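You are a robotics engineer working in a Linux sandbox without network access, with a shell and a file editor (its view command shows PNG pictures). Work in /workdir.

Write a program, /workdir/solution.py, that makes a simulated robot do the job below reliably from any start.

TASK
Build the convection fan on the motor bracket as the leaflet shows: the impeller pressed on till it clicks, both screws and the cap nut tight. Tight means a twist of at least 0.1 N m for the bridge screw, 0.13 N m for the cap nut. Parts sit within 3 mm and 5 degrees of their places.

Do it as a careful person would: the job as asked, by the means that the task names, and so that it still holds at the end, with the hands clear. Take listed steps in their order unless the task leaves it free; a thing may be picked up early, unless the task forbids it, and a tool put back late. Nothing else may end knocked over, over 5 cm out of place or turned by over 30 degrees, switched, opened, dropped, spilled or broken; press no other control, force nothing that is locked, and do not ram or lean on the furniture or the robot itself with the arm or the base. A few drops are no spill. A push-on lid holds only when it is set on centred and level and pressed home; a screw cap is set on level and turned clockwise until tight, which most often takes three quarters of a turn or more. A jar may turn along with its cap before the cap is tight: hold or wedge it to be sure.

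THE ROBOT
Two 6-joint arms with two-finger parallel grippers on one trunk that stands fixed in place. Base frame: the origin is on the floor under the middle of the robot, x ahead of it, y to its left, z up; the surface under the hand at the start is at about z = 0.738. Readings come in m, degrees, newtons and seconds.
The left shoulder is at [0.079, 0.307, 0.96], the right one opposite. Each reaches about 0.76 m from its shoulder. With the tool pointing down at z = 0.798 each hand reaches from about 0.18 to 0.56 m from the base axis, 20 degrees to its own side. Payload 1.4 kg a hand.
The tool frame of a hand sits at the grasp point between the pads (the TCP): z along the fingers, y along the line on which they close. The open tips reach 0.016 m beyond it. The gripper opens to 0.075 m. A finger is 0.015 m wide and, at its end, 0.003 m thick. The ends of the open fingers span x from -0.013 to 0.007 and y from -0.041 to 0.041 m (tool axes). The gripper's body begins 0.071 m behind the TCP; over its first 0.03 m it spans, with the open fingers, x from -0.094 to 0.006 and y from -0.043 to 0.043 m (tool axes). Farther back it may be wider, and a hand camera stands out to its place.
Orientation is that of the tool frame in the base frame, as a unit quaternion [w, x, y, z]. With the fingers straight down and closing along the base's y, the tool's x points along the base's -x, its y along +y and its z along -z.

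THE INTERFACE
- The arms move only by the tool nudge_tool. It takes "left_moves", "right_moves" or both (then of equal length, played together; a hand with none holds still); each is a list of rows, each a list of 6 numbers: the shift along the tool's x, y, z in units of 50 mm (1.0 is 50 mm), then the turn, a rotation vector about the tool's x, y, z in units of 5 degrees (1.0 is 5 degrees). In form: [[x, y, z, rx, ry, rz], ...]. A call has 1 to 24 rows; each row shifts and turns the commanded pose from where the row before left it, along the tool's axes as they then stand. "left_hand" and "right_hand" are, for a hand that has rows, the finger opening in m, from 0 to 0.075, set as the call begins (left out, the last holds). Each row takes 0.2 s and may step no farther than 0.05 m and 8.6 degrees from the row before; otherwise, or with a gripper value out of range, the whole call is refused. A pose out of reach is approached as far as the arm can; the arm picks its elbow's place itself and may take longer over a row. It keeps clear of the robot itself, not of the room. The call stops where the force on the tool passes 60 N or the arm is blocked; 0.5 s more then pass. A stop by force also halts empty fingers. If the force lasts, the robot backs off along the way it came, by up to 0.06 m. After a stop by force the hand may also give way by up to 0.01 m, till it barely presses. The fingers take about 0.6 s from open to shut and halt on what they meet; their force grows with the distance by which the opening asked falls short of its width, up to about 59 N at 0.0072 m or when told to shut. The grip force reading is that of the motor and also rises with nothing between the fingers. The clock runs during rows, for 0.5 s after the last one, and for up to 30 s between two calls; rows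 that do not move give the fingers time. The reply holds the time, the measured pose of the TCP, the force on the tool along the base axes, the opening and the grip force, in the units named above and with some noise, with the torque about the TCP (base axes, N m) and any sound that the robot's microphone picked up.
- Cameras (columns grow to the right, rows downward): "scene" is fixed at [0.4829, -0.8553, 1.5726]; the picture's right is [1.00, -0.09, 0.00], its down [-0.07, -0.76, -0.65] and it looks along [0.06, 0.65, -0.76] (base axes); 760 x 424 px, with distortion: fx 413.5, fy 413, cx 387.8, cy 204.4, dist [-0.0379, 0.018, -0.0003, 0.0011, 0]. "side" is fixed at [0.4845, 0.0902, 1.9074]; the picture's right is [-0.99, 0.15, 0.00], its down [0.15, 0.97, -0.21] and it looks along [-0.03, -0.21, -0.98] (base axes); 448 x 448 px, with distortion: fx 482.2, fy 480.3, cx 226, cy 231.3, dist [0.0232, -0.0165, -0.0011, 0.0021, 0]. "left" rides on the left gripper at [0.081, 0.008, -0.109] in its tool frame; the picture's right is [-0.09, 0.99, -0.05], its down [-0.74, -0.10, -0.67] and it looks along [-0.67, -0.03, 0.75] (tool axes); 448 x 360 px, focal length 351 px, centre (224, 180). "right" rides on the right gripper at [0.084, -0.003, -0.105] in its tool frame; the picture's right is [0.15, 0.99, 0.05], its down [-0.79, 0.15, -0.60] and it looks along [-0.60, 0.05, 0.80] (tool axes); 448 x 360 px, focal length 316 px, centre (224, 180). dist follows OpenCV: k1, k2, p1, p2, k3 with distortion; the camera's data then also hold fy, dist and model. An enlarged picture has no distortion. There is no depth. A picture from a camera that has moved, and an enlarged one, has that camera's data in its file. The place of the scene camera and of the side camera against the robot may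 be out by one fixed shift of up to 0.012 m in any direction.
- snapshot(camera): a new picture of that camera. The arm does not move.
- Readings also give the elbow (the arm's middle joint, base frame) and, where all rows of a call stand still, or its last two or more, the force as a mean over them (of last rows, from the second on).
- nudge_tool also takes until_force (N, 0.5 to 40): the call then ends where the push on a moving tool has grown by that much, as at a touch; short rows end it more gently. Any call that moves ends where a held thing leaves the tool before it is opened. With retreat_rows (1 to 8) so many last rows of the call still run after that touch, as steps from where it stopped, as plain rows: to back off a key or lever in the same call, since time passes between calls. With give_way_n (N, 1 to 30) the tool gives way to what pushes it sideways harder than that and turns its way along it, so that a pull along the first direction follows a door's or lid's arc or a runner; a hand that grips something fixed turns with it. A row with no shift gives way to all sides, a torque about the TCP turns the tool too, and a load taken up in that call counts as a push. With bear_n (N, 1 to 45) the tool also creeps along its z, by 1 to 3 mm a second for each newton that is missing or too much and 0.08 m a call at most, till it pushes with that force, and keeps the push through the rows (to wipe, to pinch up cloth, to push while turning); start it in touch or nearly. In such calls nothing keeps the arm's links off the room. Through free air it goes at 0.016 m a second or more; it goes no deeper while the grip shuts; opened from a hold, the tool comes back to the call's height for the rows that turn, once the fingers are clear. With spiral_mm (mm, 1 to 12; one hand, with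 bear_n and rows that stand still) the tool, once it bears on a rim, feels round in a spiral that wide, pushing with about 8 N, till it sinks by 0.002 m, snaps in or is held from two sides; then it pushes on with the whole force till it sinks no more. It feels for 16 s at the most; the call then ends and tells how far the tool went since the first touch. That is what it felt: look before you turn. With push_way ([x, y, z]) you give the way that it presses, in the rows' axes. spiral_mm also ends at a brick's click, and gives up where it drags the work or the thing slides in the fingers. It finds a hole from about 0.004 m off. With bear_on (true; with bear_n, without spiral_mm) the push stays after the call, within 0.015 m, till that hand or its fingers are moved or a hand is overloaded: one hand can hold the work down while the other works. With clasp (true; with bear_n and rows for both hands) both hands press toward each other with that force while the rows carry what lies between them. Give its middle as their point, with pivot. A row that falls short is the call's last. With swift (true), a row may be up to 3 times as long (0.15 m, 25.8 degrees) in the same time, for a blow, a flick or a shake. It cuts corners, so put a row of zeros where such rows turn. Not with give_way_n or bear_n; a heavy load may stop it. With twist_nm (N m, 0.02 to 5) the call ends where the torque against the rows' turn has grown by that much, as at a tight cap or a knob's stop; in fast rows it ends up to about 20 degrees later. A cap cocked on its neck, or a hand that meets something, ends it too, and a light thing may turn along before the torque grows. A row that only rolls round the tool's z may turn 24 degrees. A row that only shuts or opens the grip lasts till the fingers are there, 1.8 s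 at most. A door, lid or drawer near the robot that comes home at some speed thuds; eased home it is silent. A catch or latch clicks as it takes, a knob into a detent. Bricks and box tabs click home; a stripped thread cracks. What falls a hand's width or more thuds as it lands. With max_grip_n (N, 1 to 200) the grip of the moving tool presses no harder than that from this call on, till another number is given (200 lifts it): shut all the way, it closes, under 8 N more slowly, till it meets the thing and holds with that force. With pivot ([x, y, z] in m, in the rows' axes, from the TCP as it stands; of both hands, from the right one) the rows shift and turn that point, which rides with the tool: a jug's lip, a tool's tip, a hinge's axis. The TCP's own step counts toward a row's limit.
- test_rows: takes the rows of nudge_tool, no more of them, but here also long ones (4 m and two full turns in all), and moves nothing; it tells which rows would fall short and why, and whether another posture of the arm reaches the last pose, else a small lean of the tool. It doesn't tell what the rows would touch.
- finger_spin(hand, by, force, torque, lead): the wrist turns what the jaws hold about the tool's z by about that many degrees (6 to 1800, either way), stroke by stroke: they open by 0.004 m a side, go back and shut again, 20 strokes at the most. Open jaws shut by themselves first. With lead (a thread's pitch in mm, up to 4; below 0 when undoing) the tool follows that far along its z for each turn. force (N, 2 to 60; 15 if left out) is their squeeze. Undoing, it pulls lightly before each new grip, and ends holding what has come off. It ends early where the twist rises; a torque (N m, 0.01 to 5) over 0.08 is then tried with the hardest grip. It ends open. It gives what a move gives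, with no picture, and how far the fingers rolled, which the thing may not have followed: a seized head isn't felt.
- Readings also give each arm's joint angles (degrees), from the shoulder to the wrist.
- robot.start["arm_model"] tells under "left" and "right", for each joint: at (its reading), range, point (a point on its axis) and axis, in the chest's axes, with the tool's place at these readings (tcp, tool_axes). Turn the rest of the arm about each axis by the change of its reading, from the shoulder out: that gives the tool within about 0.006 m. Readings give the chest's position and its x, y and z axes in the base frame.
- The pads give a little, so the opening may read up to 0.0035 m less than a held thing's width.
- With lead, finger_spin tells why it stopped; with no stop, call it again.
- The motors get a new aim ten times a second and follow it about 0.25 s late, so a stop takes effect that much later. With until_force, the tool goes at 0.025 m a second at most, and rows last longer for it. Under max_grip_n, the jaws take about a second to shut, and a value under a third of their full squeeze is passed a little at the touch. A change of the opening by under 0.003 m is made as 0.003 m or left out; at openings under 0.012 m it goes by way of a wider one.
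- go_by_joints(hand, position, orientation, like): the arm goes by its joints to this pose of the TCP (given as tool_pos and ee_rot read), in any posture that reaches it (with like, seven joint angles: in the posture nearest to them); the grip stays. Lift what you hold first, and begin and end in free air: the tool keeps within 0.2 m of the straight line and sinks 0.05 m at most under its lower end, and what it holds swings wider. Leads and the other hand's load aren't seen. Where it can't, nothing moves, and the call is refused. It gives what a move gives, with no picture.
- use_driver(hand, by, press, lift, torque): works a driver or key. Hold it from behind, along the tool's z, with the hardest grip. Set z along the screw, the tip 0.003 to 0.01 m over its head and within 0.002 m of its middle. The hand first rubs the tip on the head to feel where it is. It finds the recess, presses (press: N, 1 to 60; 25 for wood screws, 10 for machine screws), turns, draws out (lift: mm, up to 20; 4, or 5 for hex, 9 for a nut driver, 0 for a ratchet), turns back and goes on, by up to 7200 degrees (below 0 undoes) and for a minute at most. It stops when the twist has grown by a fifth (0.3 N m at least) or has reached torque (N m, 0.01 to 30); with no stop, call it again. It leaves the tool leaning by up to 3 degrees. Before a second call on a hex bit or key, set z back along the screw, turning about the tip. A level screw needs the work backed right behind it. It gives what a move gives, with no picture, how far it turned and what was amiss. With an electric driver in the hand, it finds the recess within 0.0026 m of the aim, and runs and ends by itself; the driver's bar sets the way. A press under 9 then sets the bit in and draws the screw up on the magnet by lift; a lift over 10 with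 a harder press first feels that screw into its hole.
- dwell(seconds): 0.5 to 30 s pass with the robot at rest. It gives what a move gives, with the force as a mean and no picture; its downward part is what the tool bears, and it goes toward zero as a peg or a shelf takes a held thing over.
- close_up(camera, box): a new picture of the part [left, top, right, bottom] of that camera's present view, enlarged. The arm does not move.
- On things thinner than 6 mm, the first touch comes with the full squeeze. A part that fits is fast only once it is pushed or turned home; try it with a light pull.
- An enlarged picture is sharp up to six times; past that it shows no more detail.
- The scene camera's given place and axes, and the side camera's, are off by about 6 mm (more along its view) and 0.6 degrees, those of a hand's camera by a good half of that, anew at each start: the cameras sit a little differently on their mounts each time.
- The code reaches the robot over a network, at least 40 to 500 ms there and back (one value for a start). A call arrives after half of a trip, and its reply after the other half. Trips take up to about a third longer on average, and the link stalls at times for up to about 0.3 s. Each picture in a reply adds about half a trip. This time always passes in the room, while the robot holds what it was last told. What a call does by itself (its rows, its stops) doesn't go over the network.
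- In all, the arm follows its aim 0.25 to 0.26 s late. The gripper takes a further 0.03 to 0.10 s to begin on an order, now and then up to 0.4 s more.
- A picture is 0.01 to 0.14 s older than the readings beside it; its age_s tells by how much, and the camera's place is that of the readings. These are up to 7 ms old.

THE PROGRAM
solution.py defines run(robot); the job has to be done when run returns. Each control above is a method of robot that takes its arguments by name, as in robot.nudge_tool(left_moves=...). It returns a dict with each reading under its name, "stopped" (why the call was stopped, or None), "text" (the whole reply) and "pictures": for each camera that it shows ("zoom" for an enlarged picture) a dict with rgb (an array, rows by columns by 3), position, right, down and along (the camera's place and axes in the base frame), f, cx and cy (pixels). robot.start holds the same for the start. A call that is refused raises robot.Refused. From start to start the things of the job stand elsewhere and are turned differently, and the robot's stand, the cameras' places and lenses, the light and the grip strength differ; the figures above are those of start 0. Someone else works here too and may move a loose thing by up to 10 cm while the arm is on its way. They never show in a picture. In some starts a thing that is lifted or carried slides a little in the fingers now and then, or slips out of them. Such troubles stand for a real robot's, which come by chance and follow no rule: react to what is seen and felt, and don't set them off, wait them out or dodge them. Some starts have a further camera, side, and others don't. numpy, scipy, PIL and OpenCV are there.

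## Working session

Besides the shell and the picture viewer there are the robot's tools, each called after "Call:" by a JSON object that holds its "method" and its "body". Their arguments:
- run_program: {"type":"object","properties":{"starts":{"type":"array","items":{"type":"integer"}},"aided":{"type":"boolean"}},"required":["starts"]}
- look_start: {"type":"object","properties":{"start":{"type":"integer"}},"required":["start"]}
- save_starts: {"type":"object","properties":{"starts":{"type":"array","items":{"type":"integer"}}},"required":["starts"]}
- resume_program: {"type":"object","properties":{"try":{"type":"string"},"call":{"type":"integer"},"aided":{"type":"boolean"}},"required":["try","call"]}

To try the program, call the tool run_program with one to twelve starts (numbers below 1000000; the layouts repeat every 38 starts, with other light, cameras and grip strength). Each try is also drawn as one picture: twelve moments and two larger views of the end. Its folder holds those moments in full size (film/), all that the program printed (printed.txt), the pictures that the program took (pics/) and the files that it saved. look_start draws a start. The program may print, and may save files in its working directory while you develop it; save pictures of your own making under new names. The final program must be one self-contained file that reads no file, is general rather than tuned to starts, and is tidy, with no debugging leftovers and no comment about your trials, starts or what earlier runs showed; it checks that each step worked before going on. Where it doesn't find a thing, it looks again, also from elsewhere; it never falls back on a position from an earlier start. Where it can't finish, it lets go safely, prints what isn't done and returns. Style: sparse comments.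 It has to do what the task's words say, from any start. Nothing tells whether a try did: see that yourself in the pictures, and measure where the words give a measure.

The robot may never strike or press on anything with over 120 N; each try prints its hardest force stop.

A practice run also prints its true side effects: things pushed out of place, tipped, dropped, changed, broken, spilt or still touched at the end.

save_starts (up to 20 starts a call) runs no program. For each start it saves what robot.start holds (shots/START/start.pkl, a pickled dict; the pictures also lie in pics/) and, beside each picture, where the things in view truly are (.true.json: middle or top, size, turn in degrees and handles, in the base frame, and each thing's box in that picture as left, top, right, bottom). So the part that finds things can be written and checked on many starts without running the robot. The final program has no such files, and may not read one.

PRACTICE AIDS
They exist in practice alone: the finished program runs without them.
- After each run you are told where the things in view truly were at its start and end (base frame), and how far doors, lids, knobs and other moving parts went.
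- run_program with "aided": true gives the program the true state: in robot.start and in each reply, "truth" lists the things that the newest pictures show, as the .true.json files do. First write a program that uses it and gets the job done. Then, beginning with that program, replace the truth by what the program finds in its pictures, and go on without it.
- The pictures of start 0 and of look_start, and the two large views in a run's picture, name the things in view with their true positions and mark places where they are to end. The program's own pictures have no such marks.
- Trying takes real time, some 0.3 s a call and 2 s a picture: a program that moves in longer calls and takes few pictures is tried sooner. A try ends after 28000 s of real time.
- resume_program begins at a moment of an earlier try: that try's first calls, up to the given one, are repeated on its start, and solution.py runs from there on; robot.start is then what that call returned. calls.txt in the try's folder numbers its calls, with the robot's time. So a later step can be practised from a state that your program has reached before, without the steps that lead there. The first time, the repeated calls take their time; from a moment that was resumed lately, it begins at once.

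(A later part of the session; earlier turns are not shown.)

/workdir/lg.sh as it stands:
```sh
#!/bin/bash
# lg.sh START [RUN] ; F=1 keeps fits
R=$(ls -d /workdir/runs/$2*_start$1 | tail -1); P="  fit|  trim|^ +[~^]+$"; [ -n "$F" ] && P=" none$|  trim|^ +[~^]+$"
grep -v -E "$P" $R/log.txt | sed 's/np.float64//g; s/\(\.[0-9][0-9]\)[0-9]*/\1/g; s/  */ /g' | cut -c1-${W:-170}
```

```bash
cd /workdir && cat src/l_job.py dev/debug.py
```

```text
# ---------------------------------------------------------------- the job

PLATE = np.array([0.08, 0.055])
DETOUR = {'rotor': 3.5, 'impeller': 2.5}


class Builder(Finder):
    """Goes through the leaflet, and finds a way on when a step goes wrong."""

    def __init__(self, robot):
        super().__init__(robot)
        self.seats, self.site, self.builder, self.bad_sites, self.prepared = leaflet(), None, None, [], set()

    def loose(self, kind=None):
        seated = [seat.part for seat in self.seats]
        return [thing for thing in self.things
                if thing not in seated and thing.kind not in ('bracket', 'rest') and kind in (None, thing.kind)]

    def carrier(self):
        return next((arm for arm in self.arms if arm.held), None)

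    def outlook(self, thing):
        """A plan for a part as the fan will stand when its turn comes."""
        turn = max(k for k, seat in enumerate(self.seats) if seat.kind == thing.kind)
        earlier = [('bracket', np.zeros(3))] + [(seat.kind, seat.place) for seat in self.seats[:turn] if seat.kind != thing.kind]
        gone = [other for other in self.things if other.kind in dict(earlier)]
        return Plan(self, thing, self.seats[turn].target(self.site), gone,
                    [apply(self.site, SKINS[kind] + place) for kind, place in earlier])

    def shift(self, thing, later, limit=np.inf, depth=0):
        """Moves a part to a handier place, or first what is in its way. Tells whether anything was moved."""
        plan = Plan(self, thing, None)
        holds = plan.some_holds()
        if limit > 7 and (not holds or holds[0].cost > 5) and self.unblock(thing, depth):
            return True
        cost, hold, T = plan.halfway(holds, later, self.builder, limit)
        say('halfway', thing.kind, len(holds), cost, limit)
        if hold:
            self.pick(hold)
            self.set_down(hold.arm, T)
        return hold is not None

    def unblock(self, thing, depth=0):
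        """Moves one of the parts away that leave the fingers no room at this one."""
        tree = cKDTree(thing.points())
        gaps = {other: tree.query(other.points())[0].min() for other in self.loose() if other is not thing}
        near = [other for other in sorted(gaps, key=gaps.get)[:4] if gaps[other] < 0.15 and depth < 2]
        for group in itertools.chain(*(itertools.combinations(near, n) for n in (1, 2))):
            holds = Plan(self, thing, None, group).some_holds()
            if holds and holds[0].cost < 4.5 and any(self.shift(other, self.outlook(other), depth=depth + 1) for other in group):
                return True
        return False

    def put_aside(self, arm):
        thing, hold = arm.held, arm.hold
        plan = Plan(self, thing, None)
        hold.grip, hold.space, hold.cost = inv(thing.local()), plan.spaces[arm], 0
        T = self.site if thing.kind == 'bracket' else plan.halfway([hold], self.outlook(thing), self.builder)[2]
        if T is None:
            raise Trouble(f'there is no place to set the {thing.kind} down')
        self.set_down(arm, T)

    def sites(self, bracket):
        """Poses for the bracket at which one arm can build the fan and the other can help, the best first."""
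        parts = [(thing, thing.points()[::1 + len(thing.skin) // 60, :2]) for thing in self.loose()]
        fixed = np.vstack([self.clutter] + [rest.points() for rest in self.known('rest')])
        low, tall = (cKDTree(np.vstack([fixed[fixed[:, 2] > self.level() + z, :2], [9, 9]])) for z in (0, 0.11))
        plate = np.array(list(itertools.product(*(np.linspace(-half, half, 9) for half in PLATE), [0])))

        def cost(T, arm, moved):
            place, floor = T[:2, 3], apply(T, plate)[:, :2]
            helper = norm(place - arm.partner.base[:2])
            total = ((max(abs(norm(place - arm.base[:2]) - 0.38) - 0.025, 0) / 0.014) ** 2 + (max(helper - 0.42, 0) / 0.13) ** 2
                     + (wrap(yaw_of(T) - bearing(place - arm.base[:2]) - np.pi / 2, np.pi) / (18 * DEG)) ** 2
                     + 150 * max(0.17 - tall.query(place)[0], 0) + 100 * max(helper - 0.66, 0))
            if total > 9 or moved and (low.query(floor)[0].min() < 0.014 or self.inland(floor).min() < 6 * MM):
                return np.inf
            for thing, points in parts:
                total += 0.5 * DETOUR.get(thing.kind, 2) * (
                    (moved and (abs((points - place) @ T[:2, :2]) - PLATE).max(1).min() < 0.012)
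                    or 0.5 * (helper > 0.44 and norm(points[0] - arm.base[:2]) > 0.6))
            return total + moved * (1.5 + 2 * norm(place - bracket.place()[:2]))
        options = [(bracket.pose(), arm, False) for arm in self.arms]
        for arm, radius, inward, askew in itertools.product(
                self.arms, np.arange(0.33, 0.44, 0.01), np.arange(0, 66, 1.5) * DEG, np.arange(-30, 31, 10) * DEG):
            heading = inward * arm.mirror
            place = (arm.base + rot(UP * heading)[:, 0] * radius)[:2]
            options.append((yawed(heading + np.pi / 2 + askew, [*place, self.level()]), arm, True))
        costs = [cost(*option) for option in options]
        for k in np.argsort(costs):
            if costs[k] < np.inf and all(norm(options[k][0][:2, 3] - bad) > 0.025 for bad in self.bad_sites * options[k][2]):
                say('site', costs[k], costs[:2], options[k][0][:2, 3], yaw_of(options[k][0]) / DEG, options[k][1].side, options[k][2])
                yield options[k]

    def place_bracket(self):
        """One move toward having the bracket where the arms can work on it. Tells when it is there."""
        if self.carrier():
            return self.put_aside(self.carrier())
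        if not self.known('bracket') and not self.search('bracket'):
            raise Trouble('the bracket is not to be found')
        bracket = self.mounted['bracket'] = self.known('bracket')[0]
        for self.site, self.builder, moved in itertools.islice(self.sites(bracket), 12):
            if not moved:
                arm = self.peer(bracket.place(UP * 0.02))
                if arm and not self.look(arm, bracket, bracket.doubt(deviations(6, 0, 0, 4))):
                    raise Lost(bracket)
                return True
            gaps = {thing: (abs(apply(inv(self.site), thing.points())[:, :2]) - PLATE).max(1).min() for thing in self.loose()}
            crowd = [thing for thing in gaps if gaps[thing] < 7 * MM]
            target = Target([self.site, self.site @ yawed(np.pi)])
            hold = Plan(self, bracket, target, crowd).direct(bracket.pose(), 9)[1]
            if hold and not crowd:
                self.site = target.best(hold.space, hold.grip, hold.width)[1]
                self.pick(hold)
                return self.set_down(hold.arm, self.site)
            if hold and any(self.shift(thing, self.outlook(thing)) for thing in crowd):
                return False
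            if not Plan(self, bracket, None).some_holds() and self.unblock(bracket):
                return False
            self.bad_sites.append(self.site[:2, 3])
        raise Trouble('the bracket cannot be brought within reach')

    def prepare(self):
        """Moves one part that the growing fan would put out of reach. Tells when there is none."""
        if self.carrier():
            return self.put_aside(self.carrier())
        for thing in [thing for thing in self.loose() if thing not in self.prepared]:
            later = self.outlook(thing)
            if later.direct(thing.pose(), 4)[1] is None:
                costs = [min([hold.cost for hold in plan.some_holds()], default=HOPELESS) for plan in (Plan(self, thing, None), later)]
                say('prepare', thing.kind, costs)
                if costs[1] > costs[0] + 1.5 and self.shift(thing, later):
                    return False
            self.prepared.add(thing)
        return True

    def fill(self, seat):
        """One move toward having the part in its seat. Tells when it is there."""
        arm, self.site = self.carrier(), self.mounted['bracket'].pose()
        if arm:
            _, goal, short = seat.target(self.site).best(Space(self, arm), inv(arm.held.local()), arm.hold.width, 2)
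            arm.hold.tries += 1
            if arm.held.kind != seat.kind or goal is None or arm.hold.blind or arm.hold.tries > 3:
                return self.put_aside(arm)
            self.mount(arm, seat, goal, short)
        elif not seat.part:
            if not self.loose(seat.kind) and not self.search(seat.kind):
                raise Trouble(f'the {seat.kind} is not to be found')
            plans = [Plan(self, thing, seat.target(self.site)) for thing in self.loose(seat.kind)]
            plans = [plan for plan in plans if plan.thing.parent is not self.top] or plans
            options = sorted(((*plan.direct(plan.thing.pose(), HOPELESS), plan) for plan in plans), key=lambda option: option[0])
            cost, hold, _ = options[0]
            say('PLAN', seat.kind, cost)
            if not any(cost > 3 and self.shift(plan.thing, plan, cost - DETOUR.get(seat.kind, 2)) for _, _, plan in options):
                if hold is None:
                    raise Trouble(f'the {seat.kind} cannot be taken where it lies')
                self.pick(hold)
        elif seat.kind == 'nut':
            self.wedge(self.builder.partner)
            self.tighten(seat, [self.builder])
            self.park(self.builder)
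            self.withdraw(self.builder.partner, 0.05)
            seat.done = True
        elif seat.kind == 'screw':
            self.tighten(seat, self.arms)
            seat.done = True
        else:
            seat.done = True
        return seat.done

    def lose(self, thing):
        self.last_seen[thing.kind] = thing.place(thing.middle)
        self.things.remove(thing)
        for seat in self.seats:
            if seat.part is thing:
                seat.part = None

    def recover(self, trouble):
        """Takes stock after a trouble: what has left the fingers or its place has to be found anew."""
        lost = getattr(trouble, 'thing', None)
        for arm in sorted(self.arms, key=lambda arm: arm.busy):
            if arm.held:
                arm.read(self.robot.dwell(seconds=1.0))
            if arm.holding() and arm.held is lost:
                arm.hold.blind, lost = True, None
            elif arm.held and not arm.holding():
                lost, arm.held = arm.held, None
                arm.drag.carry(0)
        if lost in self.things:
            self.lose(lost)
        for arm in sorted(self.arms, key=lambda arm: arm.busy):
            if not arm.parked:
                arm.relax()
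                self.withdraw(arm, 0.05 if arm.busy else 0)
                if arm.partner.busy:
                    self.park(arm)

    def persist(self, move, *arguments):
        """Repeats a move until it tells that its goal is reached."""
        troubles, pending = [], None
        for _ in range(30):
            try:
                CHECKPOINT(self, pending)
                if pending:
                    self.recover(pending)
                    pending = None
                if move(*arguments):
                    return
            except (Trouble, self.robot.Refused) as trouble:
                say('TROUBLE', trouble, tr(getattr(getattr(trouble, 'thing', None), 'kind', None)))
                pending = trouble
                troubles.append(str(trouble))
                if troubles.count(str(trouble)) > 3:
                    raise
        raise Trouble('too many moves were in vain')

    def build(self):
        if self.shore is None:
            self.survey()
        if not self.seats[0].part:
            self.persist(self.place_bracket)
            self.persist(self.prepare)
        for seat in self.seats:
            if not seat.done:
                self.persist(self.fill, seat)

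    def finish(self):
        """Sets down what is still held and takes the hands away."""
        if self.carrier():
            return self.put_aside(self.carrier())
        for arm in sorted(self.arms, key=lambda arm: arm.busy):
            self.park(arm)
        return True


def run(robot):
    builder = Builder(robot)
    try:
        builder.build()
    except (Trouble, robot.Refused) as trouble:
        print(f'Stopped: {trouble}. Not done:', ', '.join(seat.kind for seat in builder.seats if not seat.done))
    try:
        builder.persist(builder.finish)
    except (Trouble, robot.Refused) as trouble:
        print(f'The hands could not be taken clear: {trouble}')

# ======== development harness ========
import pickle as _pk, time as _time, traceback as _tb
np.set_printoptions(suppress=True, precision=2, linewidth=200)
_OUT = None; _N = [0]; _PICS = []; _CALLS = []; TRUTH = {}; _FITS = []; SAVE_FITS = True; KEEP = True
NAMES = {'motor bracket': 'bracket', 'motor rotor': 'rotor', 'motor stator': 'stator', 'thrust bush': 'bush', 'bearing bridge': 'bridge', 'cooling disc': 'disc', 'shaft collar': 'collar', 'fiber washer': 'washer', 'bridge screw': 'screw', 'fan impeller': 'impeller', 'cap nut': 'nut', 'long spacer': 'long spacer', 'short spacer': 'short spacer'}
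def say(*a):
    print(f'#{_N[0]}', *a, file=_OUT, flush=True)
_STD = ('tool_pos', 'ee_rot', 'contact_force', 'mean force', 'wrist_torque', 'grip_width', 'grasp_force', 'joint angles', 'elbow', 'chest', 'joints allow', 'times; it', 'taken', 'stops so far')
class Spy:
    def __init__(s, robot): s.r = robot; s.start = robot.start; s.Refused = robot.Refused
    def __getattr__(s, name):
        f = getattr(s.r, name)
        def call(**kw):
            _N[0] += 1
            r = f(**kw)
            ex = [l for l in r['text'].split('\n') if not l.startswith('t:') and not any(k in l.split(':')[0] for k in _STD)]
            if ex or r['stopped']: say('  REPLY', name, r['stopped'], ex)
            if 'truth' in r: TRUTH['now'] = r['truth']
            _CALLS.append((_N[0], name, kw, {k: v for k, v in r.items() if k != 'pictures'}))
            return r
        return call
def draw(view, items, sc=1, im=None):
    if im is None: im = cv2.resize(np.ascontiguousarray(view.rgb[..., ::-1]), None, fx=sc, fy=sc, interpolation=cv2.INTER_CUBIC)
    for shapes, T, col, hid in items:
        P = outline(shapes, T, 4 * T[2, 3] / view.f)[0]; P = apply(T, P)
        if hid: P = P[~hid(P)]
        for x, y in view.pixels(P).clip(-9, 3000): cv2.circle(im, (int(round((x + .5) * sc - .5)), int(round((y + .5) * sc - .5))), sc // 2, col, -1)
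    return im
_shoot = Bench.shoot
def shoot(self, camera, box=None):
    v = _shoot(self, camera, box); v.n = _N[0]; v.cam = camera
    if KEEP: _PICS.append(dict(n=v.n, cam=camera, png=cv2.imencode('.jpg', v.rgb, [1, 97])[1], f=v.f, cx=v.centre[0] + .5, cy=v.centre[1] + .5, C=v.frame.pose(), level=self.level(), arms=[(a.q.copy(), a.width, a.pose(), a.mount, a.camera.local(), a.play.copy(), a.held and a.held.kind) for a in self.arms], truth=TRUTH.get('now'), things=[(t.kind, t.pose()) for t in self.things]))
    return v
Bench.shoot = shoot
_match = match
def match(view, shapes, guesses, hidden):
    fit = _match(view, shapes, guesses, hidden); expected = guesses[len(guesses) // 2][0]
    name = next((n for n, s in DRAWINGS.items() if s is shapes or shapes[0] in s), 'other')
    if hasattr(view, 'n') and SAVE_FITS:
        C = view.frame.pose()
        if fit:
            say(f'   fit {view.cam} {name} score {fit.score:.2f} n {fit.count} share {fit.share:.2f} strain {fit.strain:.1f} d', C[:3, :3] @ (fit.T[:3, 3] - expected[:3, 3]) / MM, (C @ expected)[:3, :3] @ untwist(inv(expected) @ fit.T)[3:] / DEG)
            _FITS.append(dict(n=view.n, name=name, T=fit.T, info=fit.info, pull=fit.pull, score=fit.score, strain=fit.strain))
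        else: say(f'   fit {view.cam} {name} none')
        view.im = draw(view, [(shapes, fit.T, (0, 0, 255) if fit.good(.45) else (255, 0, 255), hidden)] if fit else [(shapes, expected, (255, 255, 0), hidden)], im=getattr(view, 'im', None)); view.k = getattr(view, 'k', 0) + 1
        if fit: cv2.putText(view.im, f'{name} {fit.score:.2f} {fit.strain:.0f}', (3, 15 + 13 * view.k), 0, .4, (0, 255, 255), 1)
        cv2.imwrite(f'f{view.n:04d}.jpg', view.im, [1, 90])
    return fit
def true_pose(t, level):
    k = NAMES[t['name']]; c = np.array(t['centre']); T = yawed(t['yaw'] * DEG, [c[0], c[1], level + (0.012 if k == 'washer' else 0)])
    if k == 'stator': T = T @ pose([-0.016, 0, 0])
    if k == 'screw': T = T @ yawed(np.pi / 2) @ pose([-.0078, 0, 0]) @ LYING['screw']
    return T
def run(robot):
    global _OUT
    _OUT = open('log.txt', 'w'); t0 = _time.time()
    if 'truth' in robot.start: TRUTH['now'] = robot.start['truth']
    try: main(Spy(robot))
    except Exception: say(_tb.format_exc()); print('EXC', _tb.format_exc()[-300:])
    finally:
        say('real', _time.time() - t0, 'cpu', _time.process_time())
        _pk.dump((_CALLS, _FITS), open('log.pkl', 'wb'))
        for k in range(0, len(_PICS), 60): _pk.dump(_PICS[k:k + 60], open(f'pics{k // 60}.pkl', 'wb'))

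def from_truth(B, robot):
    TR = [t for t in robot.start['truth'] if t['name'] in NAMES]
    level = np.mean([t['centre'][2] - t['size'][2] / 2 for t in TR if NAMES[t['name']] not in ('washer', 'screw')])
    B.top.T = pose(UP * level); B.belief.fade(B.top.own, .1, 0)
    for t in TR: B.add(NAMES[t['name']], true_pose(t, level), deviations(1.5, 0, 0, 1 if NAMES[t['name']] != 'screw' else 3))
    edge = min(t['centre'][0] for t in TR) - .03
    B.edge = edge
    B.mounted['bracket'] = next(t for t in B.things if t.kind == 'bracket')
def calibrate(B):
    for A in B.arms: A.relax()
    for A in B.arms:
        br = min((t for t in B.things if t.kind in ('bracket', 'stator')), key=lambda t: norm(t.place() - A.base) + .1 * (t.kind == 'stator'))
        P = br.place() + UP * .01; far = max(0, norm((P - A.base)[:2]) - .42) * 150
        for w, (h, yaw, tilt) in zip((.075, .04, .075), [(.18, 0, 10), (.13, -30, 30), (.16, 60, 10)]):
            for extra in range(0, 40, 5):
                Rr = hand_axes(bearing(P - A.base), (tilt + extra) * DEG) @ rot(UP * yaw * DEG); T = pose(P - Rr @ np.array([-.5 * (h - .05), 0, h]), Rr)
                if slack(A.joints(T)) > 0 and Space(B, A).room(A.joints(T), w) > .02:
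                    B.travel(A, T, w); v = B.shoot(A.side); B.measure_fingers(A, v); B.measure(v, br); break

class _P(_pk.Pickler):
    def persistent_id(s, o):
        if isinstance(o, Spy): return 'robot'
        if isinstance(o, type) and globals().get(o.__name__) is o and o.__module__ == Spy.__module__: return 'c:' + o.__name__
        if isinstance(o, Space): return 'none'
        if isinstance(o, np.ndarray):
            for k, v in SKINS.items():
                if v is o: return 's:' + k
        if isinstance(o, list):
            for k, v in DRAWINGS.items():
                if v is o: return 'd:' + k
def save_state(obj):
    with open(f'state{_N[0]}.pkl', 'wb') as f: _P(f).dump(obj)
    say('CHECKPOINT')
def load_state(run, n, robot):
    class U(_pk.Unpickler):
        def persistent_load(s, p): return robot if p == 'robot' else None if p == 'none' else SKINS[p[2:]] if p[0] == 's' else globals()[p[2:]] if p[0] == 'c' else DRAWINGS[p[2:]]
    _N[0] = n
    return U(open(f'/workdir/runs/{run}/state{n}.pkl', 'rb')).load()
def DBG(*a): pass
def tr(kind):
    return [(np.round(np.array(t['centre']) * 1000).astype(int).tolist(), t['yaw'], t['tilt']) for t in TRUTH.get('now', []) if NAMES.get(t['name']) == kind]
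CZ = {'rotor': 59.4, 'long spacer': 8, 'stator': 14.5, 'short spacer': 6, 'bush': 5.25, 'bridge': 4.5, 'screw': 8.2, 'disc': 6, 'collar': 6, 'impeller': 9, 'washer': 2, 'nut': 8}
def rel(thing):
    "true place of the thing's origin in the bracket's frame (if upright), its yaw and tilt"
    b = tr('bracket'); t = tr(thing.kind)
    if b: TRUTH['b'] = b
    b = TRUTH.get('b')
    if not b or not t: return 'T?'
    c, yaw, tilt = min(t, key=lambda e: norm(np.array(e[0]) * MM - thing.place(thing.middle)))
    p = rot(-UP * b[0][1] * DEG) @ (np.array(c) - b[0][0]) + [-16 * (thing.kind == 'stator'), 0, 29 - CZ.get(thing.kind, 29)]
    return f'T({p[0]:.0f},{p[1]:.0f},{p[2]:.0f} y{yaw:.0f} t{tilt})'
LIMIT = 1e9
def CHECKPOINT(B, pending):
    if _time.time() - _T0 > LIMIT: raise SystemError('time limit')
    if not pending and _N[0] > TRUTH.get('saved', -9) + 3: save_state(B); TRUTH['saved'] = _N[0]
_T0 = _time.time()
```

```bash
cd /workdir && ./lg.sh 1 036 | grep -v -E "cand|confirm|CHECKPOINT" | sed -n '1,400p' | cut -c1-150 | tail -130
```

```text
#208 SET DOWN bracket [357.5 17.87 732.49] 0.99 q [ 48.2 59.37 -25.18 56.14 -0.22 -9.21]
#213 lower [-1.02 -1.47 -1.17] [-1.6, -0.8, -9.1] [([358, 19, 764], 56.0, 0)]
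#214 lower [-0.8 -1.89 -1.66] [-0.1, 0.2, -7.0] [([358, 19, 764], 56.0, 0)]
#218 site 0.51 [(0.51), inf] [0.36 0.02] 56.34 left False
#220 prepare nut [(0.61), (0.61)]
#220 prepare screw [(0.07), (0.07)]
#220 PLAN long spacer 0.13
#220 PICK long spacer [ 565.43 -216.44 732.44] right tilt 8.0 room 10.00 cost 0.01 Style(x=0, z=11, width=16, floor=0, cost=0, axis=None, lean=0) q [ 
#229 pick miss [-1.03 0.27 -1.34]
#230 width 14.9 54.8 [([510, 34, 743], -102.0, 0), ([564, -216, 743], -2.0, 0)]
#231 MOUNT long spacer right short 0.0 q [46.24 45.86 0.76 35.65 0.52 4. ]
#238 peck long spacer 0 [-0.24 -0.89 -3.12] [0.1, -0.3, 0.7] T(-27,-0,55 y36 t1)
#244 slid 0.0 [ 0.38 0.89 -0.09] [-0.4, -0.1, 2.6] T(-26,-1,7 y36 t0)
#250 seated [-25.9 -0.47 7.03] [-0.08 0.03] T(-26,-1,7 y36 t0)
#250 PLAN long spacer 0.43
#250 PICK long spacer [511.24 33.94 732.37] left tilt 8.0 room 5.50 cost 0.07 Style(x=0, z=11, width=16, floor=0, cost=0, axis=None, lean=0) q [-30.61
#260 pick miss [0.89 0.05 0.81]
#261 width 15.0 54.5 [([514, 32, 749], -101.0, 1), ([344, -3, 750], 36.0, 0)]
#262 MOUNT long spacer left short 0.0 q [-40.06 42.85 4.09 30.99 -0.53 -6.21]
#264 TROUBLE the long spacer has slid in the fingers []
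#266 MOUNT long spacer left short 0.0 q [-38.88 42.76 5.79 33.41 -6.25 -49.44]
#275 peck long spacer 0 [-0.44 0.8 -2.07] [-0.2, 0.2, 0.5] T(26,1,56 y-72 t1)
#276 wiggled [-0.73 -0.64 -3.14] T(24,-0,54 y-72 t1)
#277 stuck 37.86 [-1.6 0.24 43.67] [1.3, -0.6, 8.9] T(25,0,52 y-72 t0)
#285 slid 0.0 [-0.72 -0.06 0.34] [-1.1, -0.9, 2.3] T(26,-1,7 y-72 t0)
#290 seated [26.16 -0.17 7.02] [-0.02 -0.07] T(26,-1,7 y-72 t0)
#290 PLAN rotor 0.00
#290 PICK rotor [404.55 119.02 732.85] left tilt 0.0 room 10.00 cost 0.00 Style(x=0, z=53, width=8, floor=0, cost=0, axis=None, lean=0) q [-27.83 42.5
#296 pick miss [-0.12 0.06 0.7 ]
#297 width 7.19 54.6 [([404, 120, 795], -72.0, 0)]
#298 MOUNT rotor left short 0.0 q [-44.79 46.87 -12.52 53.11 0.48 4.78]
#305 peck rotor 0 [ 0.28 -0.3 2.09] [-1.2, 1.4, 1.7] T(-1,-2,19 y-96 t1)
#306 wiggled [-1.05 0.8 -1.44] T(-1,-1,13 y-96 t0)
#316 peck rotor 1 [-1.37 1.8 -4.28] [-0.5, 1.3, -1.4] T(-1,-1,12 y-95 t1)
#317 slid 0.0 [-1.85 0.28 0.38] [0.0, -1.0, 5.7] T(-1,1,8 y-95 t0)
#323 seated [-0.19 0.06 7.72] [ 0.08 -0.05] T(0,0,8 y-95 t0)
#323 PLAN stator 1.00
#323 PICK stator [470.77 -15.8 732.24] left tilt 0.0 room 10.00 cost 0.62 Style(x=16, z=13, width=54, floor=0, cost=0, axis=1, lean=0) q [-44.96 67.56
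#332 pick miss [ 1.13 -0.17 2.07]
#333 width 53.90 54.8 [([460, -28, 750], -132.0, 0)]
#334 MOUNT stator left short 0.0 q [-35.83 39. 7.88 40.38 0.47 -91.48]
#349 peck stator 0 [ 0.3 -0.15 -0.77] [-0.4, -0.2, -1.2] T(-0,-2,58 y55 t0)
#350 wiggled [ 0.16 -0.51 -0.04] T(-1,-1,58 y55 t0)
#360 peck stator 1 [-0.24 -0.46 -0.44] [-0.3, 1.2, -0.6] T(-0,-2,58 y55 t0)
#361 wiggled [ 0.27 -0.83 0.5 ] T(-1,-1,58 y55 t0)
#371 peck stator 2 [-1.36 1.05 -4.83] [-1.5, 0.0, -3.0] T(-0,-0,54 y56 t1)
#374 slid 0.0 [-0.62 0.86 -1.1 ] [-0.2, 0.3, -2.6] T(1,0,24 y55 t0)
#380 seated [ 0. -0.47 23.45] [1.02 3.2 ] T(1,0,24 y55 t0)
#380 PLAN short spacer 0.00
#380 PICK short spacer [ 308.02 -423.04 732.42] right tilt 0.0 room 10.00 cost 0.00 Style(x=0, z=7, width=16, floor=0, cost=0, axis=None, lean=0) q [-
#387 pick miss [ 0.76 -0.47 0.34]
#388 width 14.7 55.0 [([263, -265, 741], -142.0, 0), ([306, -421, 741], -109.0, 0)]
#389 MOUNT short spacer right short 0.0 q [ 47.51 50.05 -15.45 55.5 -0.13 -9.04]
#403 peck short spacer 0 [ 5.04 -2.71 -1.02] [1.6, -3.1, 5.3] T(-25,-9,57 y-26 t9)
#404 wiggled [ 6.01 -2.38 -0.46] T(-25,-9,57 y-26 t10)
#414 peck short spacer 1 [ 0.79 -1.24 -0.71] [0.5, -3.4, 3.4] T(-26,-6,57 y-27 t12)
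#415 wiggled [-0.57 0.52 -0.58] T(-27,-3,57 y-27 t15)
#428 peck short spacer 2 [ 0.63 -0.34 -1.48] [1.8, -3.1, 2.4] T(-27,-5,57 y-27 t13)
#429 wiggled [-0.36 0.47 -1.35] T(-27,-3,57 y-27 t15)
#439 peck short spacer 3 [ 1.71 -0.69 -0.14] [0.9, -2.5, 2.3] T(-26,-6,58 y-27 t11)
#440 wiggled [ 0.79 -0.28 -0.41] T(-27,-5,57 y-27 t13)
#451 peck short spacer 4 [0.58 0.25 1.39] [0.9, -2.4, 3.1] T(-26,-4,60 y-26 t14)
#452 wiggled [-0.19 0.54 -0.98] T(-27,-3,57 y-26 t15)
#462 peck short spacer 5 [0.73 0.25 0.69] [0.7, -2.0, 2.5] T(-26,-4,59 y-25 t13)
#463 wiggled [-0.08 1.22 -0.44] T(-26,-3,57 y-25 t14)
#463 TROUBLE the short spacer does not go on []
#466 MOUNT short spacer right short 0.0 q [ 47.39 49.74 -14.75 55.04 -0.36 -8.84]
#480 peck short spacer 0 [ 3.72 0.14 -0.08] [2.1, -3.8, 3.9] T(-24,-6,59 y-24 t11)
#481 wiggled [4.09 1.25 0.2 ] T(-24,-5,58 y-24 t12)
#491 peck short spacer 1 [ 1.69 -0.9 -0.82] [2.0, -4.7, 4.3] T(-26,-6,57 y-24 t11)
#492 wiggled [ 0.64 -0.3 -0.4 ] T(-27,-3,57 y-24 t13)
#505 peck short spacer 2 [1.46 1.51 1.25] [2.0, -3.4, 2.8] T(-24,-4,60 y-23 t14)
#506 wiggled [0.42 1.8 0.02] T(-25,-2,58 y-24 t15)
#516 peck short spacer 3 [ 1.44 -0.92 -0.62] [0.8, -3.3, 2.7] T(-27,-7,58 y-23 t11)
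#517 wiggled [ 0.57 0.21 -0.36] T(-27,-5,57 y-23 t13)
#528 peck short spacer 4 [0.37 0.93 0.24] [2.0, -3.5, 3.3] T(-25,-4,59 y-22 t14)
#529 wiggled [-0.47 1.96 -1.02] T(-26,-3,57 y-22 t16)
#539 peck short spacer 5 [ 1.8 0.35 -0.28] [1.6, -4.7, 3.8] T(-25,-6,58 y-22 t12)
#540 wiggled [ 0.85 1.13 -0.33] T(-26,-4,58 y-22 t14)
#540 TROUBLE the short spacer does not go on []
#543 MOUNT short spacer right short 0.0 q [ 47.55 49.71 -14.72 54.99 -0.33 -8.64]
#557 peck short spacer 0 [ 2.38 -0.6 0.79] [2.7, -4.9, 3.2] T(-25,-6,60 y-21 t11)
#558 wiggled [ 1.74 0.56 -0.2 ] T(-25,-5,58 y-21 t13)
#568 peck short spacer 1 [2.38 0.65 1.56] [2.4, -3.2, 3.2] T(-25,-6,60 y-20 t11)
#569 wiggled [1.33 1.1 0.19] T(-25,-5,58 y-21 t13)
#582 peck short spacer 2 [2.4 2.75 5.01] [2.9, -2.2, 4.4] T(-23,-6,64 y-20 t11)
#583 wiggled [1.85 3.1 0.63] T(-22,-5,58 y-20 t13)
#593 peck short spacer 3 [2.77 1.63 5.15] [2.6, -3.1, 5.0] T(-23,-7,64 y-19 t10)
#594 wiggled [2.48 1.93 1.57] T(-23,-7,59 y-19 t11)
#605 peck short spacer 4 [0.93 0.78 2.04] [2.4, -4.3, 3.8] T(-26,-7,60 y-19 t11)
#606 wiggled [-0.45 1.08 0.29] T(-26,-6,57 y-19 t13)
#616 peck short spacer 5 [1.66 1.94 1.99] [3.2, -3.1, 3.4] T(-24,-7,60 y-18 t11)
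#617 wiggled [0.32 1.99 0.43] T(-25,-5,58 y-19 t13)
#617 TROUBLE the short spacer does not go on []
#620 SET DOWN short spacer [310. 130. 732.5] 1.0 q [ 64.33 73. -50.91 67.28 -0.95 -55.75]
#625 lower [-4.84 1.83 -0.45] [0.4, 0.9, 1.7] [([263, -265, 741], -142.0, 0), ([304, 134, 741], 50.0, 2)]
#626 lower [-4.95 2.08 -0.69] [-0.1, 0.8, 4.5] [([263, -265, 741], -142.0, 0), ([304, 134, 741], 50.0, 1)]
#631 PLAN short spacer 0.03
#631 PICK short spacer [300.9 134.44 732.5 ] left tilt 0.0 room 10.00 cost 0.00 Style(x=0, z=7, width=16, floor=0, cost=0, axis=None, lean=0) q [-35.0
#642 pick miss [-0.78 1.12 -1.05]
#643 width 14.8 54.9 [([263, -265, 741], -142.0, 0), ([299, 137, 741], 50.0, 0)]
#644 MOUNT short spacer left short 0.0 q [-49.46 48.5 -12.35 51.25 0.35 15.12]
#655 peck short spacer 0 [-1.98 1.64 -4.96] [-1.5, 1.9, 1.2] T(3,-56,53 y16 t1)
#656 slid 0.0 [ 0.9 0.15 -3.1 ] [0.3, 0.4, 0.6] T(6,-58,40 y16 t0)
#661 unseen T(-12,-107,1 y-111 t90)
#661 TROUBLE the short spacer is not where it should be [([263, -265, 741], -142.0, 0), ([355, -53, 742], -111.0, 90)]
#662 PLAN short spacer 0.08
#662 PICK short spacer [ 264.37 -268.55 732.42] right tilt 0.0 room 10.00 cost 0.07 Style(x=0, z=7, width=16, floor=0, cost=0, axis=None, lean=0) q [ 
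#673 pick miss [0.55 2.84 0.34]
#674 width 15.29 54.8 [([262, -264, 741], -143.0, 0), ([355, -53, 742], -111.0, 90)]
#675 REPLY nudge_tool stopped in row 9 (right hand): the held thing left the tool; the commanded pose is now the measured one ['stopped in row 9 (righ
#677 TROUBLE the right arm was stopped: stopped in row 9 (right hand): the held thing left the tool; the commanded pose is now the measured one []
#679 SEARCH short spacer [array([ 0.26, -0.26, 0.77])] [([262, -259, 742], -147.0, 90), ([355, -53, 742], -111.0, 90)]
#683 FOUND short spacer [ 263.7 -258.46 740.11] -0.0 [([262, -259, 742], -147.0, 90), ([355, -53, 742], -111.0, 90)]
#684 PLAN short spacer inf
#684 halfway short spacer 6 6.21 inf
#684 PICK short spacer [ 266.96 -263.5 740.12] right tilt 0.0 room 7.91 cost 0.29 Style(x=0, z=7, width=16, floor=0, cost=0, axis=None, lean=0) q [ 2.
#686 TROUBLE the short spacer is not where it should be [([336, -275, 742], -174.0, 90), ([355, -53, 742], -111.0, 90)]
#686 Traceback (most recent call last):
 File "solution.py", line 2286, in run
 try: main(Spy(robot))
 File "solution.py", line 2354, in main
 try: B.build(); say('DONE')
 File "solution.py", line 2207, in build
 self.persist(self.fill, seat)
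 File "solution.py", line 2185, in persist
 if _time.time() - _T0 > LIMIT: raise SystemError('time limit')
SystemError: time limit

#686 real 1508.02 cpu 99.61
```

```bash
cd /workdir && F=1 ./lg.sh 1 036 | awk -F'[# ]' '$2>=372 && $2<=416' | cut -c1-150; cat mont.py; ls runs/036_start1 | head -5
```

```text
#374 slid 0.0 [-0.62 0.86 -1.1 ] [-0.2, 0.3, -2.6] T(1,0,24 y55 t0)
#379 fit left bracket score 0.94 n 133 share 0.43 strain 4.3 d [-0.49 -0.34 0.54] [-0.29 0.03 0.01]
#379 fit left stator score 0.57 n 350 share 0.78 strain 1.9 d [-0.31 0.41 0.54] [-0.43 -0.08 0.12]
#379 fit left rotor score 0.77 n 54 share 0.32 strain 0.4 d [0. 0.09 0.05] [ 0.02 -0.01 -0.01]
#380 fit left stator score 0.53 n 403 share 0.79 strain 0.4 d [-0.01 -0.07 0.1 ] [-0.19 -0.02 -0.04]
#380 fit left stator score 0.62 n 405 share 0.80 strain 14.7 d [ 0.74 -0.61 -0.19] [-2.2 -2.05 -0.49]
#380 fit left bracket score 0.94 n 140 share 0.41 strain 0.4 d [-0.03 -0.05 0.12] [-0.04 0. -0. ]
#380 fit left rotor score 0.85 n 91 share 0.45 strain 2.0 d [-0. 0.12 0.17] [ 0.11 -0.02 -0. ]
#380 seated [ 0. -0.47 23.45] [1.02 3.2 ] T(1,0,24 y55 t0)
#380 CHECKPOINT
#380 PLAN short spacer 0.00
#380 PICK short spacer [ 308.02 -423.04 732.42] right tilt 0.0 room 10.00 cost 0.00 Style(x=0, z=7, width=16, floor=0, cost=0, axis=None, lean=0) q [-
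#383 fit right short spacer score 0.97 n 141 share 1.00 strain 7.0 d [ 2.8 -1.26 0.99] [-0.1 -0.12 -0.2 ]
#386 fit right short spacer score 0.97 n 163 share 1.00 strain 0.3 d [ 0.2 -0. 0.11] [-0.01 0.04 0.67]
#387 pick miss [ 0.76 -0.47 0.34]
#388 width 14.7 55.0 [([263, -265, 741], -142.0, 0), ([306, -421, 741], -109.0, 0)]
#389 CHECKPOINT
#389 MOUNT short spacer right short 0.0 q [ 47.51 50.05 -15.45 55.5 -0.13 -9.04]
#391 fit right short spacer score 0.95 n 107 share 0.69 strain 0.3 d [0.2 0.28 0.3 ] [-0.04 0.11 -0. ]
#391 fit right bracket score 0.87 n 156 share 0.30 strain 13.2 d [-2.99 2.45 -0.26] [0.16 0.26 0.24]
#391 fit right stator score 0.59 n 190 share 0.26 strain 27.7 d [-0.51 0.31 0.45] [1.49 1.09 0.2 ]
#394 fit right short spacer score 0.95 n 108 share 0.69 strain 0.2 d [-0.03 -0.03 0.07] [0.06 0.06 0. ]
#394 fit right bracket score 0.87 n 126 share 0.24 strain 11.7 d [-1.27 0.33 -0.42] [-0.05 0.12 0.03]
#394 fit right stator score 0.56 n 197 share 0.26 strain 4.3 d [-0.06 0.13 -0.03] [0.27 0.17 0. ]
#403 peck short spacer 0 [ 5.04 -2.71 -1.02] [1.6, -3.1, 5.3] T(-25,-9,57 y-26 t9)
#404 wiggled [ 6.01 -2.38 -0.46] T(-25,-9,57 y-26 t10)
#414 peck short spacer 1 [ 0.79 -1.24 -0.71] [0.5, -3.4, 3.4] T(-26,-6,57 y-27 t12)
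#415 wiggled [-0.57 0.52 -0.58] T(-27,-3,57 y-27 t15)
import sys,cv2,numpy as np,os
def mont(files,out,cols=2,label=True,scale=1):
    I=[cv2.imread(f) if isinstance(f,str) else f for f in files]
    if scale!=1: I=[cv2.resize(i,None,fx=scale,fy=scale,interpolation=cv2.INTER_AREA if scale<1 else cv2.INTER_CUBIC) for i in I]
    h=max(i.shape[0] for i in I); w=max(i.shape[1] for i in I)
    W=np.zeros((h*((len(I)+cols-1)//cols),w*cols,3),np.uint8)
    for k,i in enumerate(I):
        i=i.copy()
        if label and isinstance(files[k],str): cv2.putText(i,os.path.basename(files[k])[:-4],(3,13),0,.45,(0,255,255),1)
        W[k//cols*h:k//cols*h+i.shape[0],k%cols*w:k%cols*w+i.shape[1]]=i
    cv2.imwrite(out,W)
if __name__=='__main__': mont(sys.argv[3:],'/workdir/pics/m.png',int(sys.argv[1]),scale=float(sys.argv[2]))
calls.txt
f0005.jpg
f0006.jpg
f0007.jpg
f0008.jpg
```

```bash
cd /workdir/runs/036_start1 && python3 ../../mont.py 3 1 f0380.jpg f0391.jpg f0394.jpg f0417.jpg f0418.jpg f0419.jpg; ls f04*.jpg | head; grep -n "^#380 PICK" log.txt
```

```text
f0417.jpg
f0418.jpg
f0419.jpg
f0442.jpg
f0468.jpg
f0471.jpg
f0494.jpg
f0495.jpg
f0496.jpg
953:#380 PICK short spacer [ 308.02 -423.04  732.42] right tilt 0.0 room 10.000000000000002 cost 0.001440763181222062 Style(x=0, z=7, width=16, floor=0, cost=0, axis=None, lean=0) q [-26.75  31.68  32.26  27.19   0.89   3.45]
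```

View /workdir/pics/m.png

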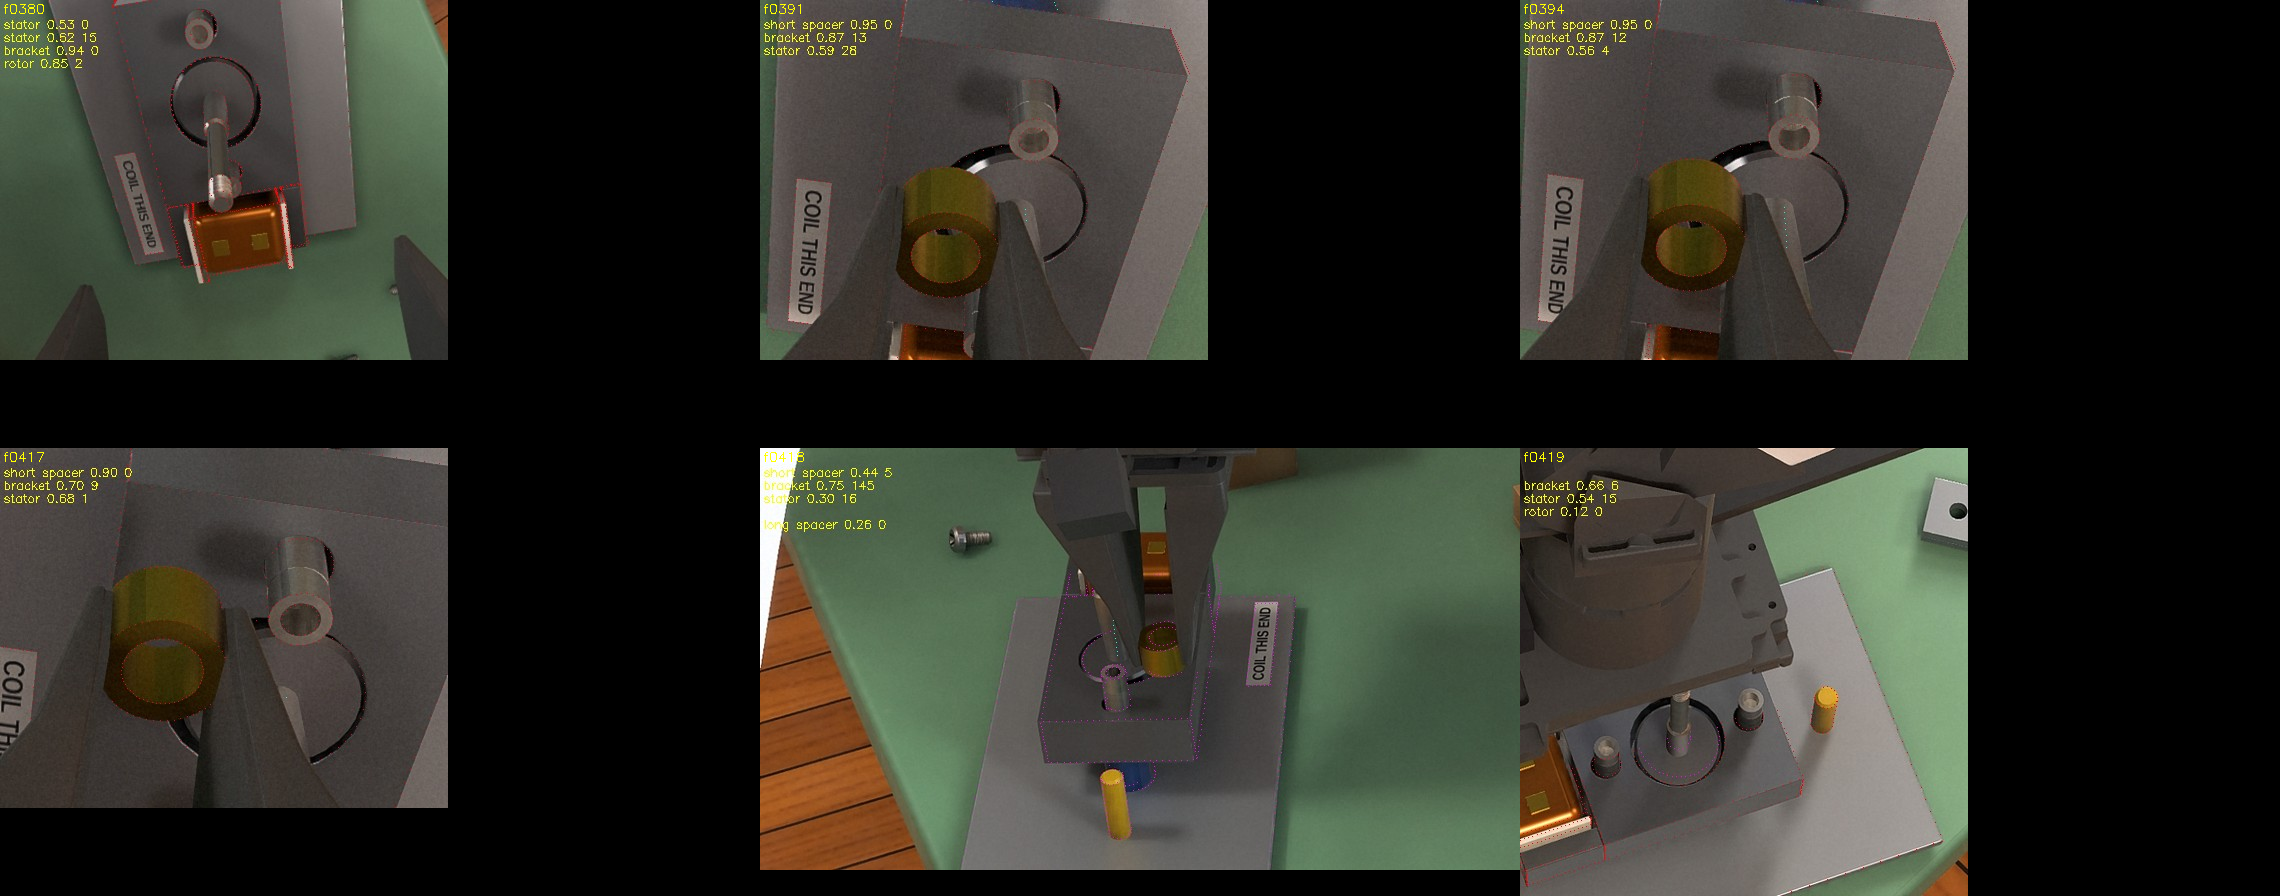

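```bash
cd /workdir && W=130 ./lg.sh 3 036 | grep -v -E "cand|confirm|CHECKPOINT|stroke|FOUND|pick miss|width|lower" | tail -75
```

```text
#220 peck long spacer 0 [-0.71 -0.72 -2.49] [-1.4, -0.8, -0.2] T(-26,0,57 y-59 t1)
#221 stuck 38.51 [-0.4 -0.51 42.87] [0.2, 0.6, 6.0] T(-26,0,52 y-59 t0)
#228 slid 0.0 [0.3 0.91 1.82] [-0.6, -0.8, 2.5] T(-25,-0,10 y-59 t1)
#234 seated [-25.61 0.01 7.93] [-0.13 0.13] T(-25,-0,7 y-62 t0)
#234 PLAN long spacer 0.01
#242 MOUNT long spacer right short 0.0 q [ 48.34 65.45 -37.45 61.68 0.76 -4.27]
#248 peck long spacer 0 [-0.25 -0.54 -0.76] [-1.8, -2.4, 0.9] T(25,0,58 y-154 t0)
#249 wiggled [-1.77 -2.67 0.07] T(22,2,58 y-154 t1)
#253 peck long spacer 1 [-0.37 -1.02 -0.78] [-2.3, -2.2, 2.9] T(26,2,58 y-154 t1)
#254 wiggled [-2.38 -2.48 -0.04] T(23,3,58 y-154 t1)
#267 peck long spacer 2 [-0.64 -0.01 -4.22] [-2.6, -2.7, 0.4] T(25,0,54 y-154 t1)
#268 stuck 36.77 [ 0.24 -0.67 43.03] [2.0, 2.4, 9.2] T(25,0,52 y-154 t0)
#275 slid 0.0 [ 0.78 0.41 -0.47] [0.7, 0.5, 1.4] T(26,-0,7 y-153 t1)
#281 seated [26.19 0.5 6.32] [-0.46 0.32] T(26,-0,7 y-153 t0)
#281 PLAN rotor 0.08
#292 MOUNT rotor right short 0.0 q [47.2 44.91 -9.34 45.32 0.28 -5.63]
#301 peck rotor 0 [-0.58 -0.18 -3. ] [-0.3, -0.9, -0.6] T(0,0,15 y-159 t0)
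#302 slid 0.0 [-0.53 -0.36 -0.31] [0.1, 0.3, 2.3] T(0,0,8 y-159 t0)
#308 seated [0.05 0.25 7.84] [-0.31 -0.05] T(0,0,8 y-159 t0)
#308 PLAN stator 0.97
#319 MOUNT stator left short 0.0 q [ -35.33 39.25 8.14 42.15 1.67 -102.04]
#330 peck stator 0 [-0.89 0.37 -4.55] [-0.6, 0.7, -5.4] T(1,-0,54 y65 t1)
#333 slid 0.0 [-0.04 -0.16 0.06] [1.2, -0.8, -3.6] T(1,-1,24 y65 t1)
#339 seated [ 0.31 -0.2 23.71] [-0.22 0.29] T(1,-1,24 y65 t0)
#339 PLAN short spacer 0.02
#348 MOUNT short spacer right short 0.0 q [ 47.95 49. -13.38 54.14 0.93 -19.74]
#357 peck short spacer 0 [-0.91 -1.35 -4.67] [-1.9, -0.3, 0.6] T(-26,0,54 y-108 t1)
#359 stuck -3.0 [0.27 0.18 2.53] [-0.6, -1.1, 6.6] T(-25,1,46 y-108 t0)
#362 stuck -3.0 [0.37 0.58 2.4 ] [-1.2, -1.1, 4.8] T(-26,-2,46 y-108 t0)
#365 stuck -3.0 [0.69 0.33 2.69] [0.1, -0.8, 4.4] T(-26,-2,47 y-108 t0)
#367 slid 0.0 [ 0.94 -0.03 3.25] [-0.2, -0.1, 1.9] T(-26,-2,47 y-108 t0)
#373 seated [-25.79 -0.74 42.89] [ 0.16 -0.24] T(-26,-2,43 y-108 t0)
#373 PLAN short spacer 0.94
#386 MOUNT short spacer left short 0.0 q [-39.03 36.91 7. 41.42 17.21 74.19]
#401 peck short spacer 0 [-1.22 0.42 -5.54] [-0.4, 0.4, 0.6] T(26,1,53 y179 t1)
#402 slid 0.0 [-0.55 -0.81 -0.81] [0.6, -0.3, 0.9] T(27,-1,43 y179 t0)
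#408 seated [26.17 -0.36 42.26] [0.36 0.03] T(27,-1,43 y179 t0)
#408 PLAN bush 0.19
#419 MOUNT bush left short 0.0 q [-41.76 48.73 -12.9 53.48 1.39 -17.3 ]
#428 peck bush 0 [-0.27 1.65 -4.64] [-1.2, 0.4, 0.5] T(1,1,123 y174 t1)
#434 slid 0.0 [-0.91 0.4 0.96] [-0.4, -1.2, 4.9] T(1,0,45 y174 t1)
#439 seated [ 0.04 0.04 43.21] [0.04 0.02] T(0,-1,44 y173 t0)
#439 PLAN bridge 0.30
#448 MOUNT bridge right short 0.0 q [ 47.76 45.12 -10.74 47.19 -1.71 -19.62]
#456 peck bridge 0 [-1.38 -0.49 -5.73] [-1.5, -0.9, -0.3] T(-1,-0,120 y66 t1)
#460 stuck 11.51 [ 0.38 1.38 18.13] [-0.4, 0.1, 3.9] T(2,-0,74 y66 t0)
#465 slid 0.0 [-0.21 0.16 0.24] [-0.4, 0.4, 1.5] T(1,0,56 y66 t0)
#471 seated [-0.42 0.79 55.88] [0.36 0.24] T(1,0,56 y66 t0)
#471 PLAN screw 6.95
#471 halfway screw 5 2.44 4.95
#486 SET DOWN screw [387.1 145.9 735.9] 0.24 q [-25.43 42.37 11.23 36.86 2.18 3.57]
#498 PLAN screw 1.11
#509 MOUNT screw left short 0.0 q [-63.49 57.14 -22.28 68.58 -26.52 61.36]
#515 touch [ 0.69 -0.84 0.33] [-1.2, 0.7, 1.5]
#516 touch [ 0.42 0.47 -0.55] [-0.3, 0.1, 2.6]
#520 peck screw 0 [-0.78 0.39 -2.18] [-0.7, 1.5, 0.8] T(-25,1,62 y-25 t2)
#521 wiggled [ 0.69 -0.85 -4.72] T(-25,-1,58 y-24 t7)
#522 slid 0.0 [ 0.09 -0.97 0.9 ] [-1.9, -2.6, 6.0] T(-25,-1,58 y-24 t7)
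#528 seated [-26.36 0.11 56.12] [-0.26 0.1 ] T(-26,-1,57 y-21 t0)
#528 TIGHTEN left -51.22 -155.22
#592 REPLY nudge_tool stopped in row 12 (left hand): the torque grew by the amount asked; the commanded pose is now the measured o
#597 REPLY nudge_tool stopped in row 9 (left hand): the torque grew by the amount asked; the commanded pose is now the measured on
#603 tight True [-26.02 0.13 51.08] T(-26,0,52 y-154 t0)
#603 Traceback (most recent call last):
 File "solution.py", line 2286, in run
 try: main(Spy(robot))
 File "solution.py", line 2354, in main
 try: B.build(); say('DONE')
 File "solution.py", line 2207, in build
 self.persist(self.fill, seat)
 File "solution.py", line 2185, in persist
 if _time.time() - _T0 > LIMIT: raise SystemError('time limit')
SystemError: time limit

#603 real 1669.04 cpu 104.72
```

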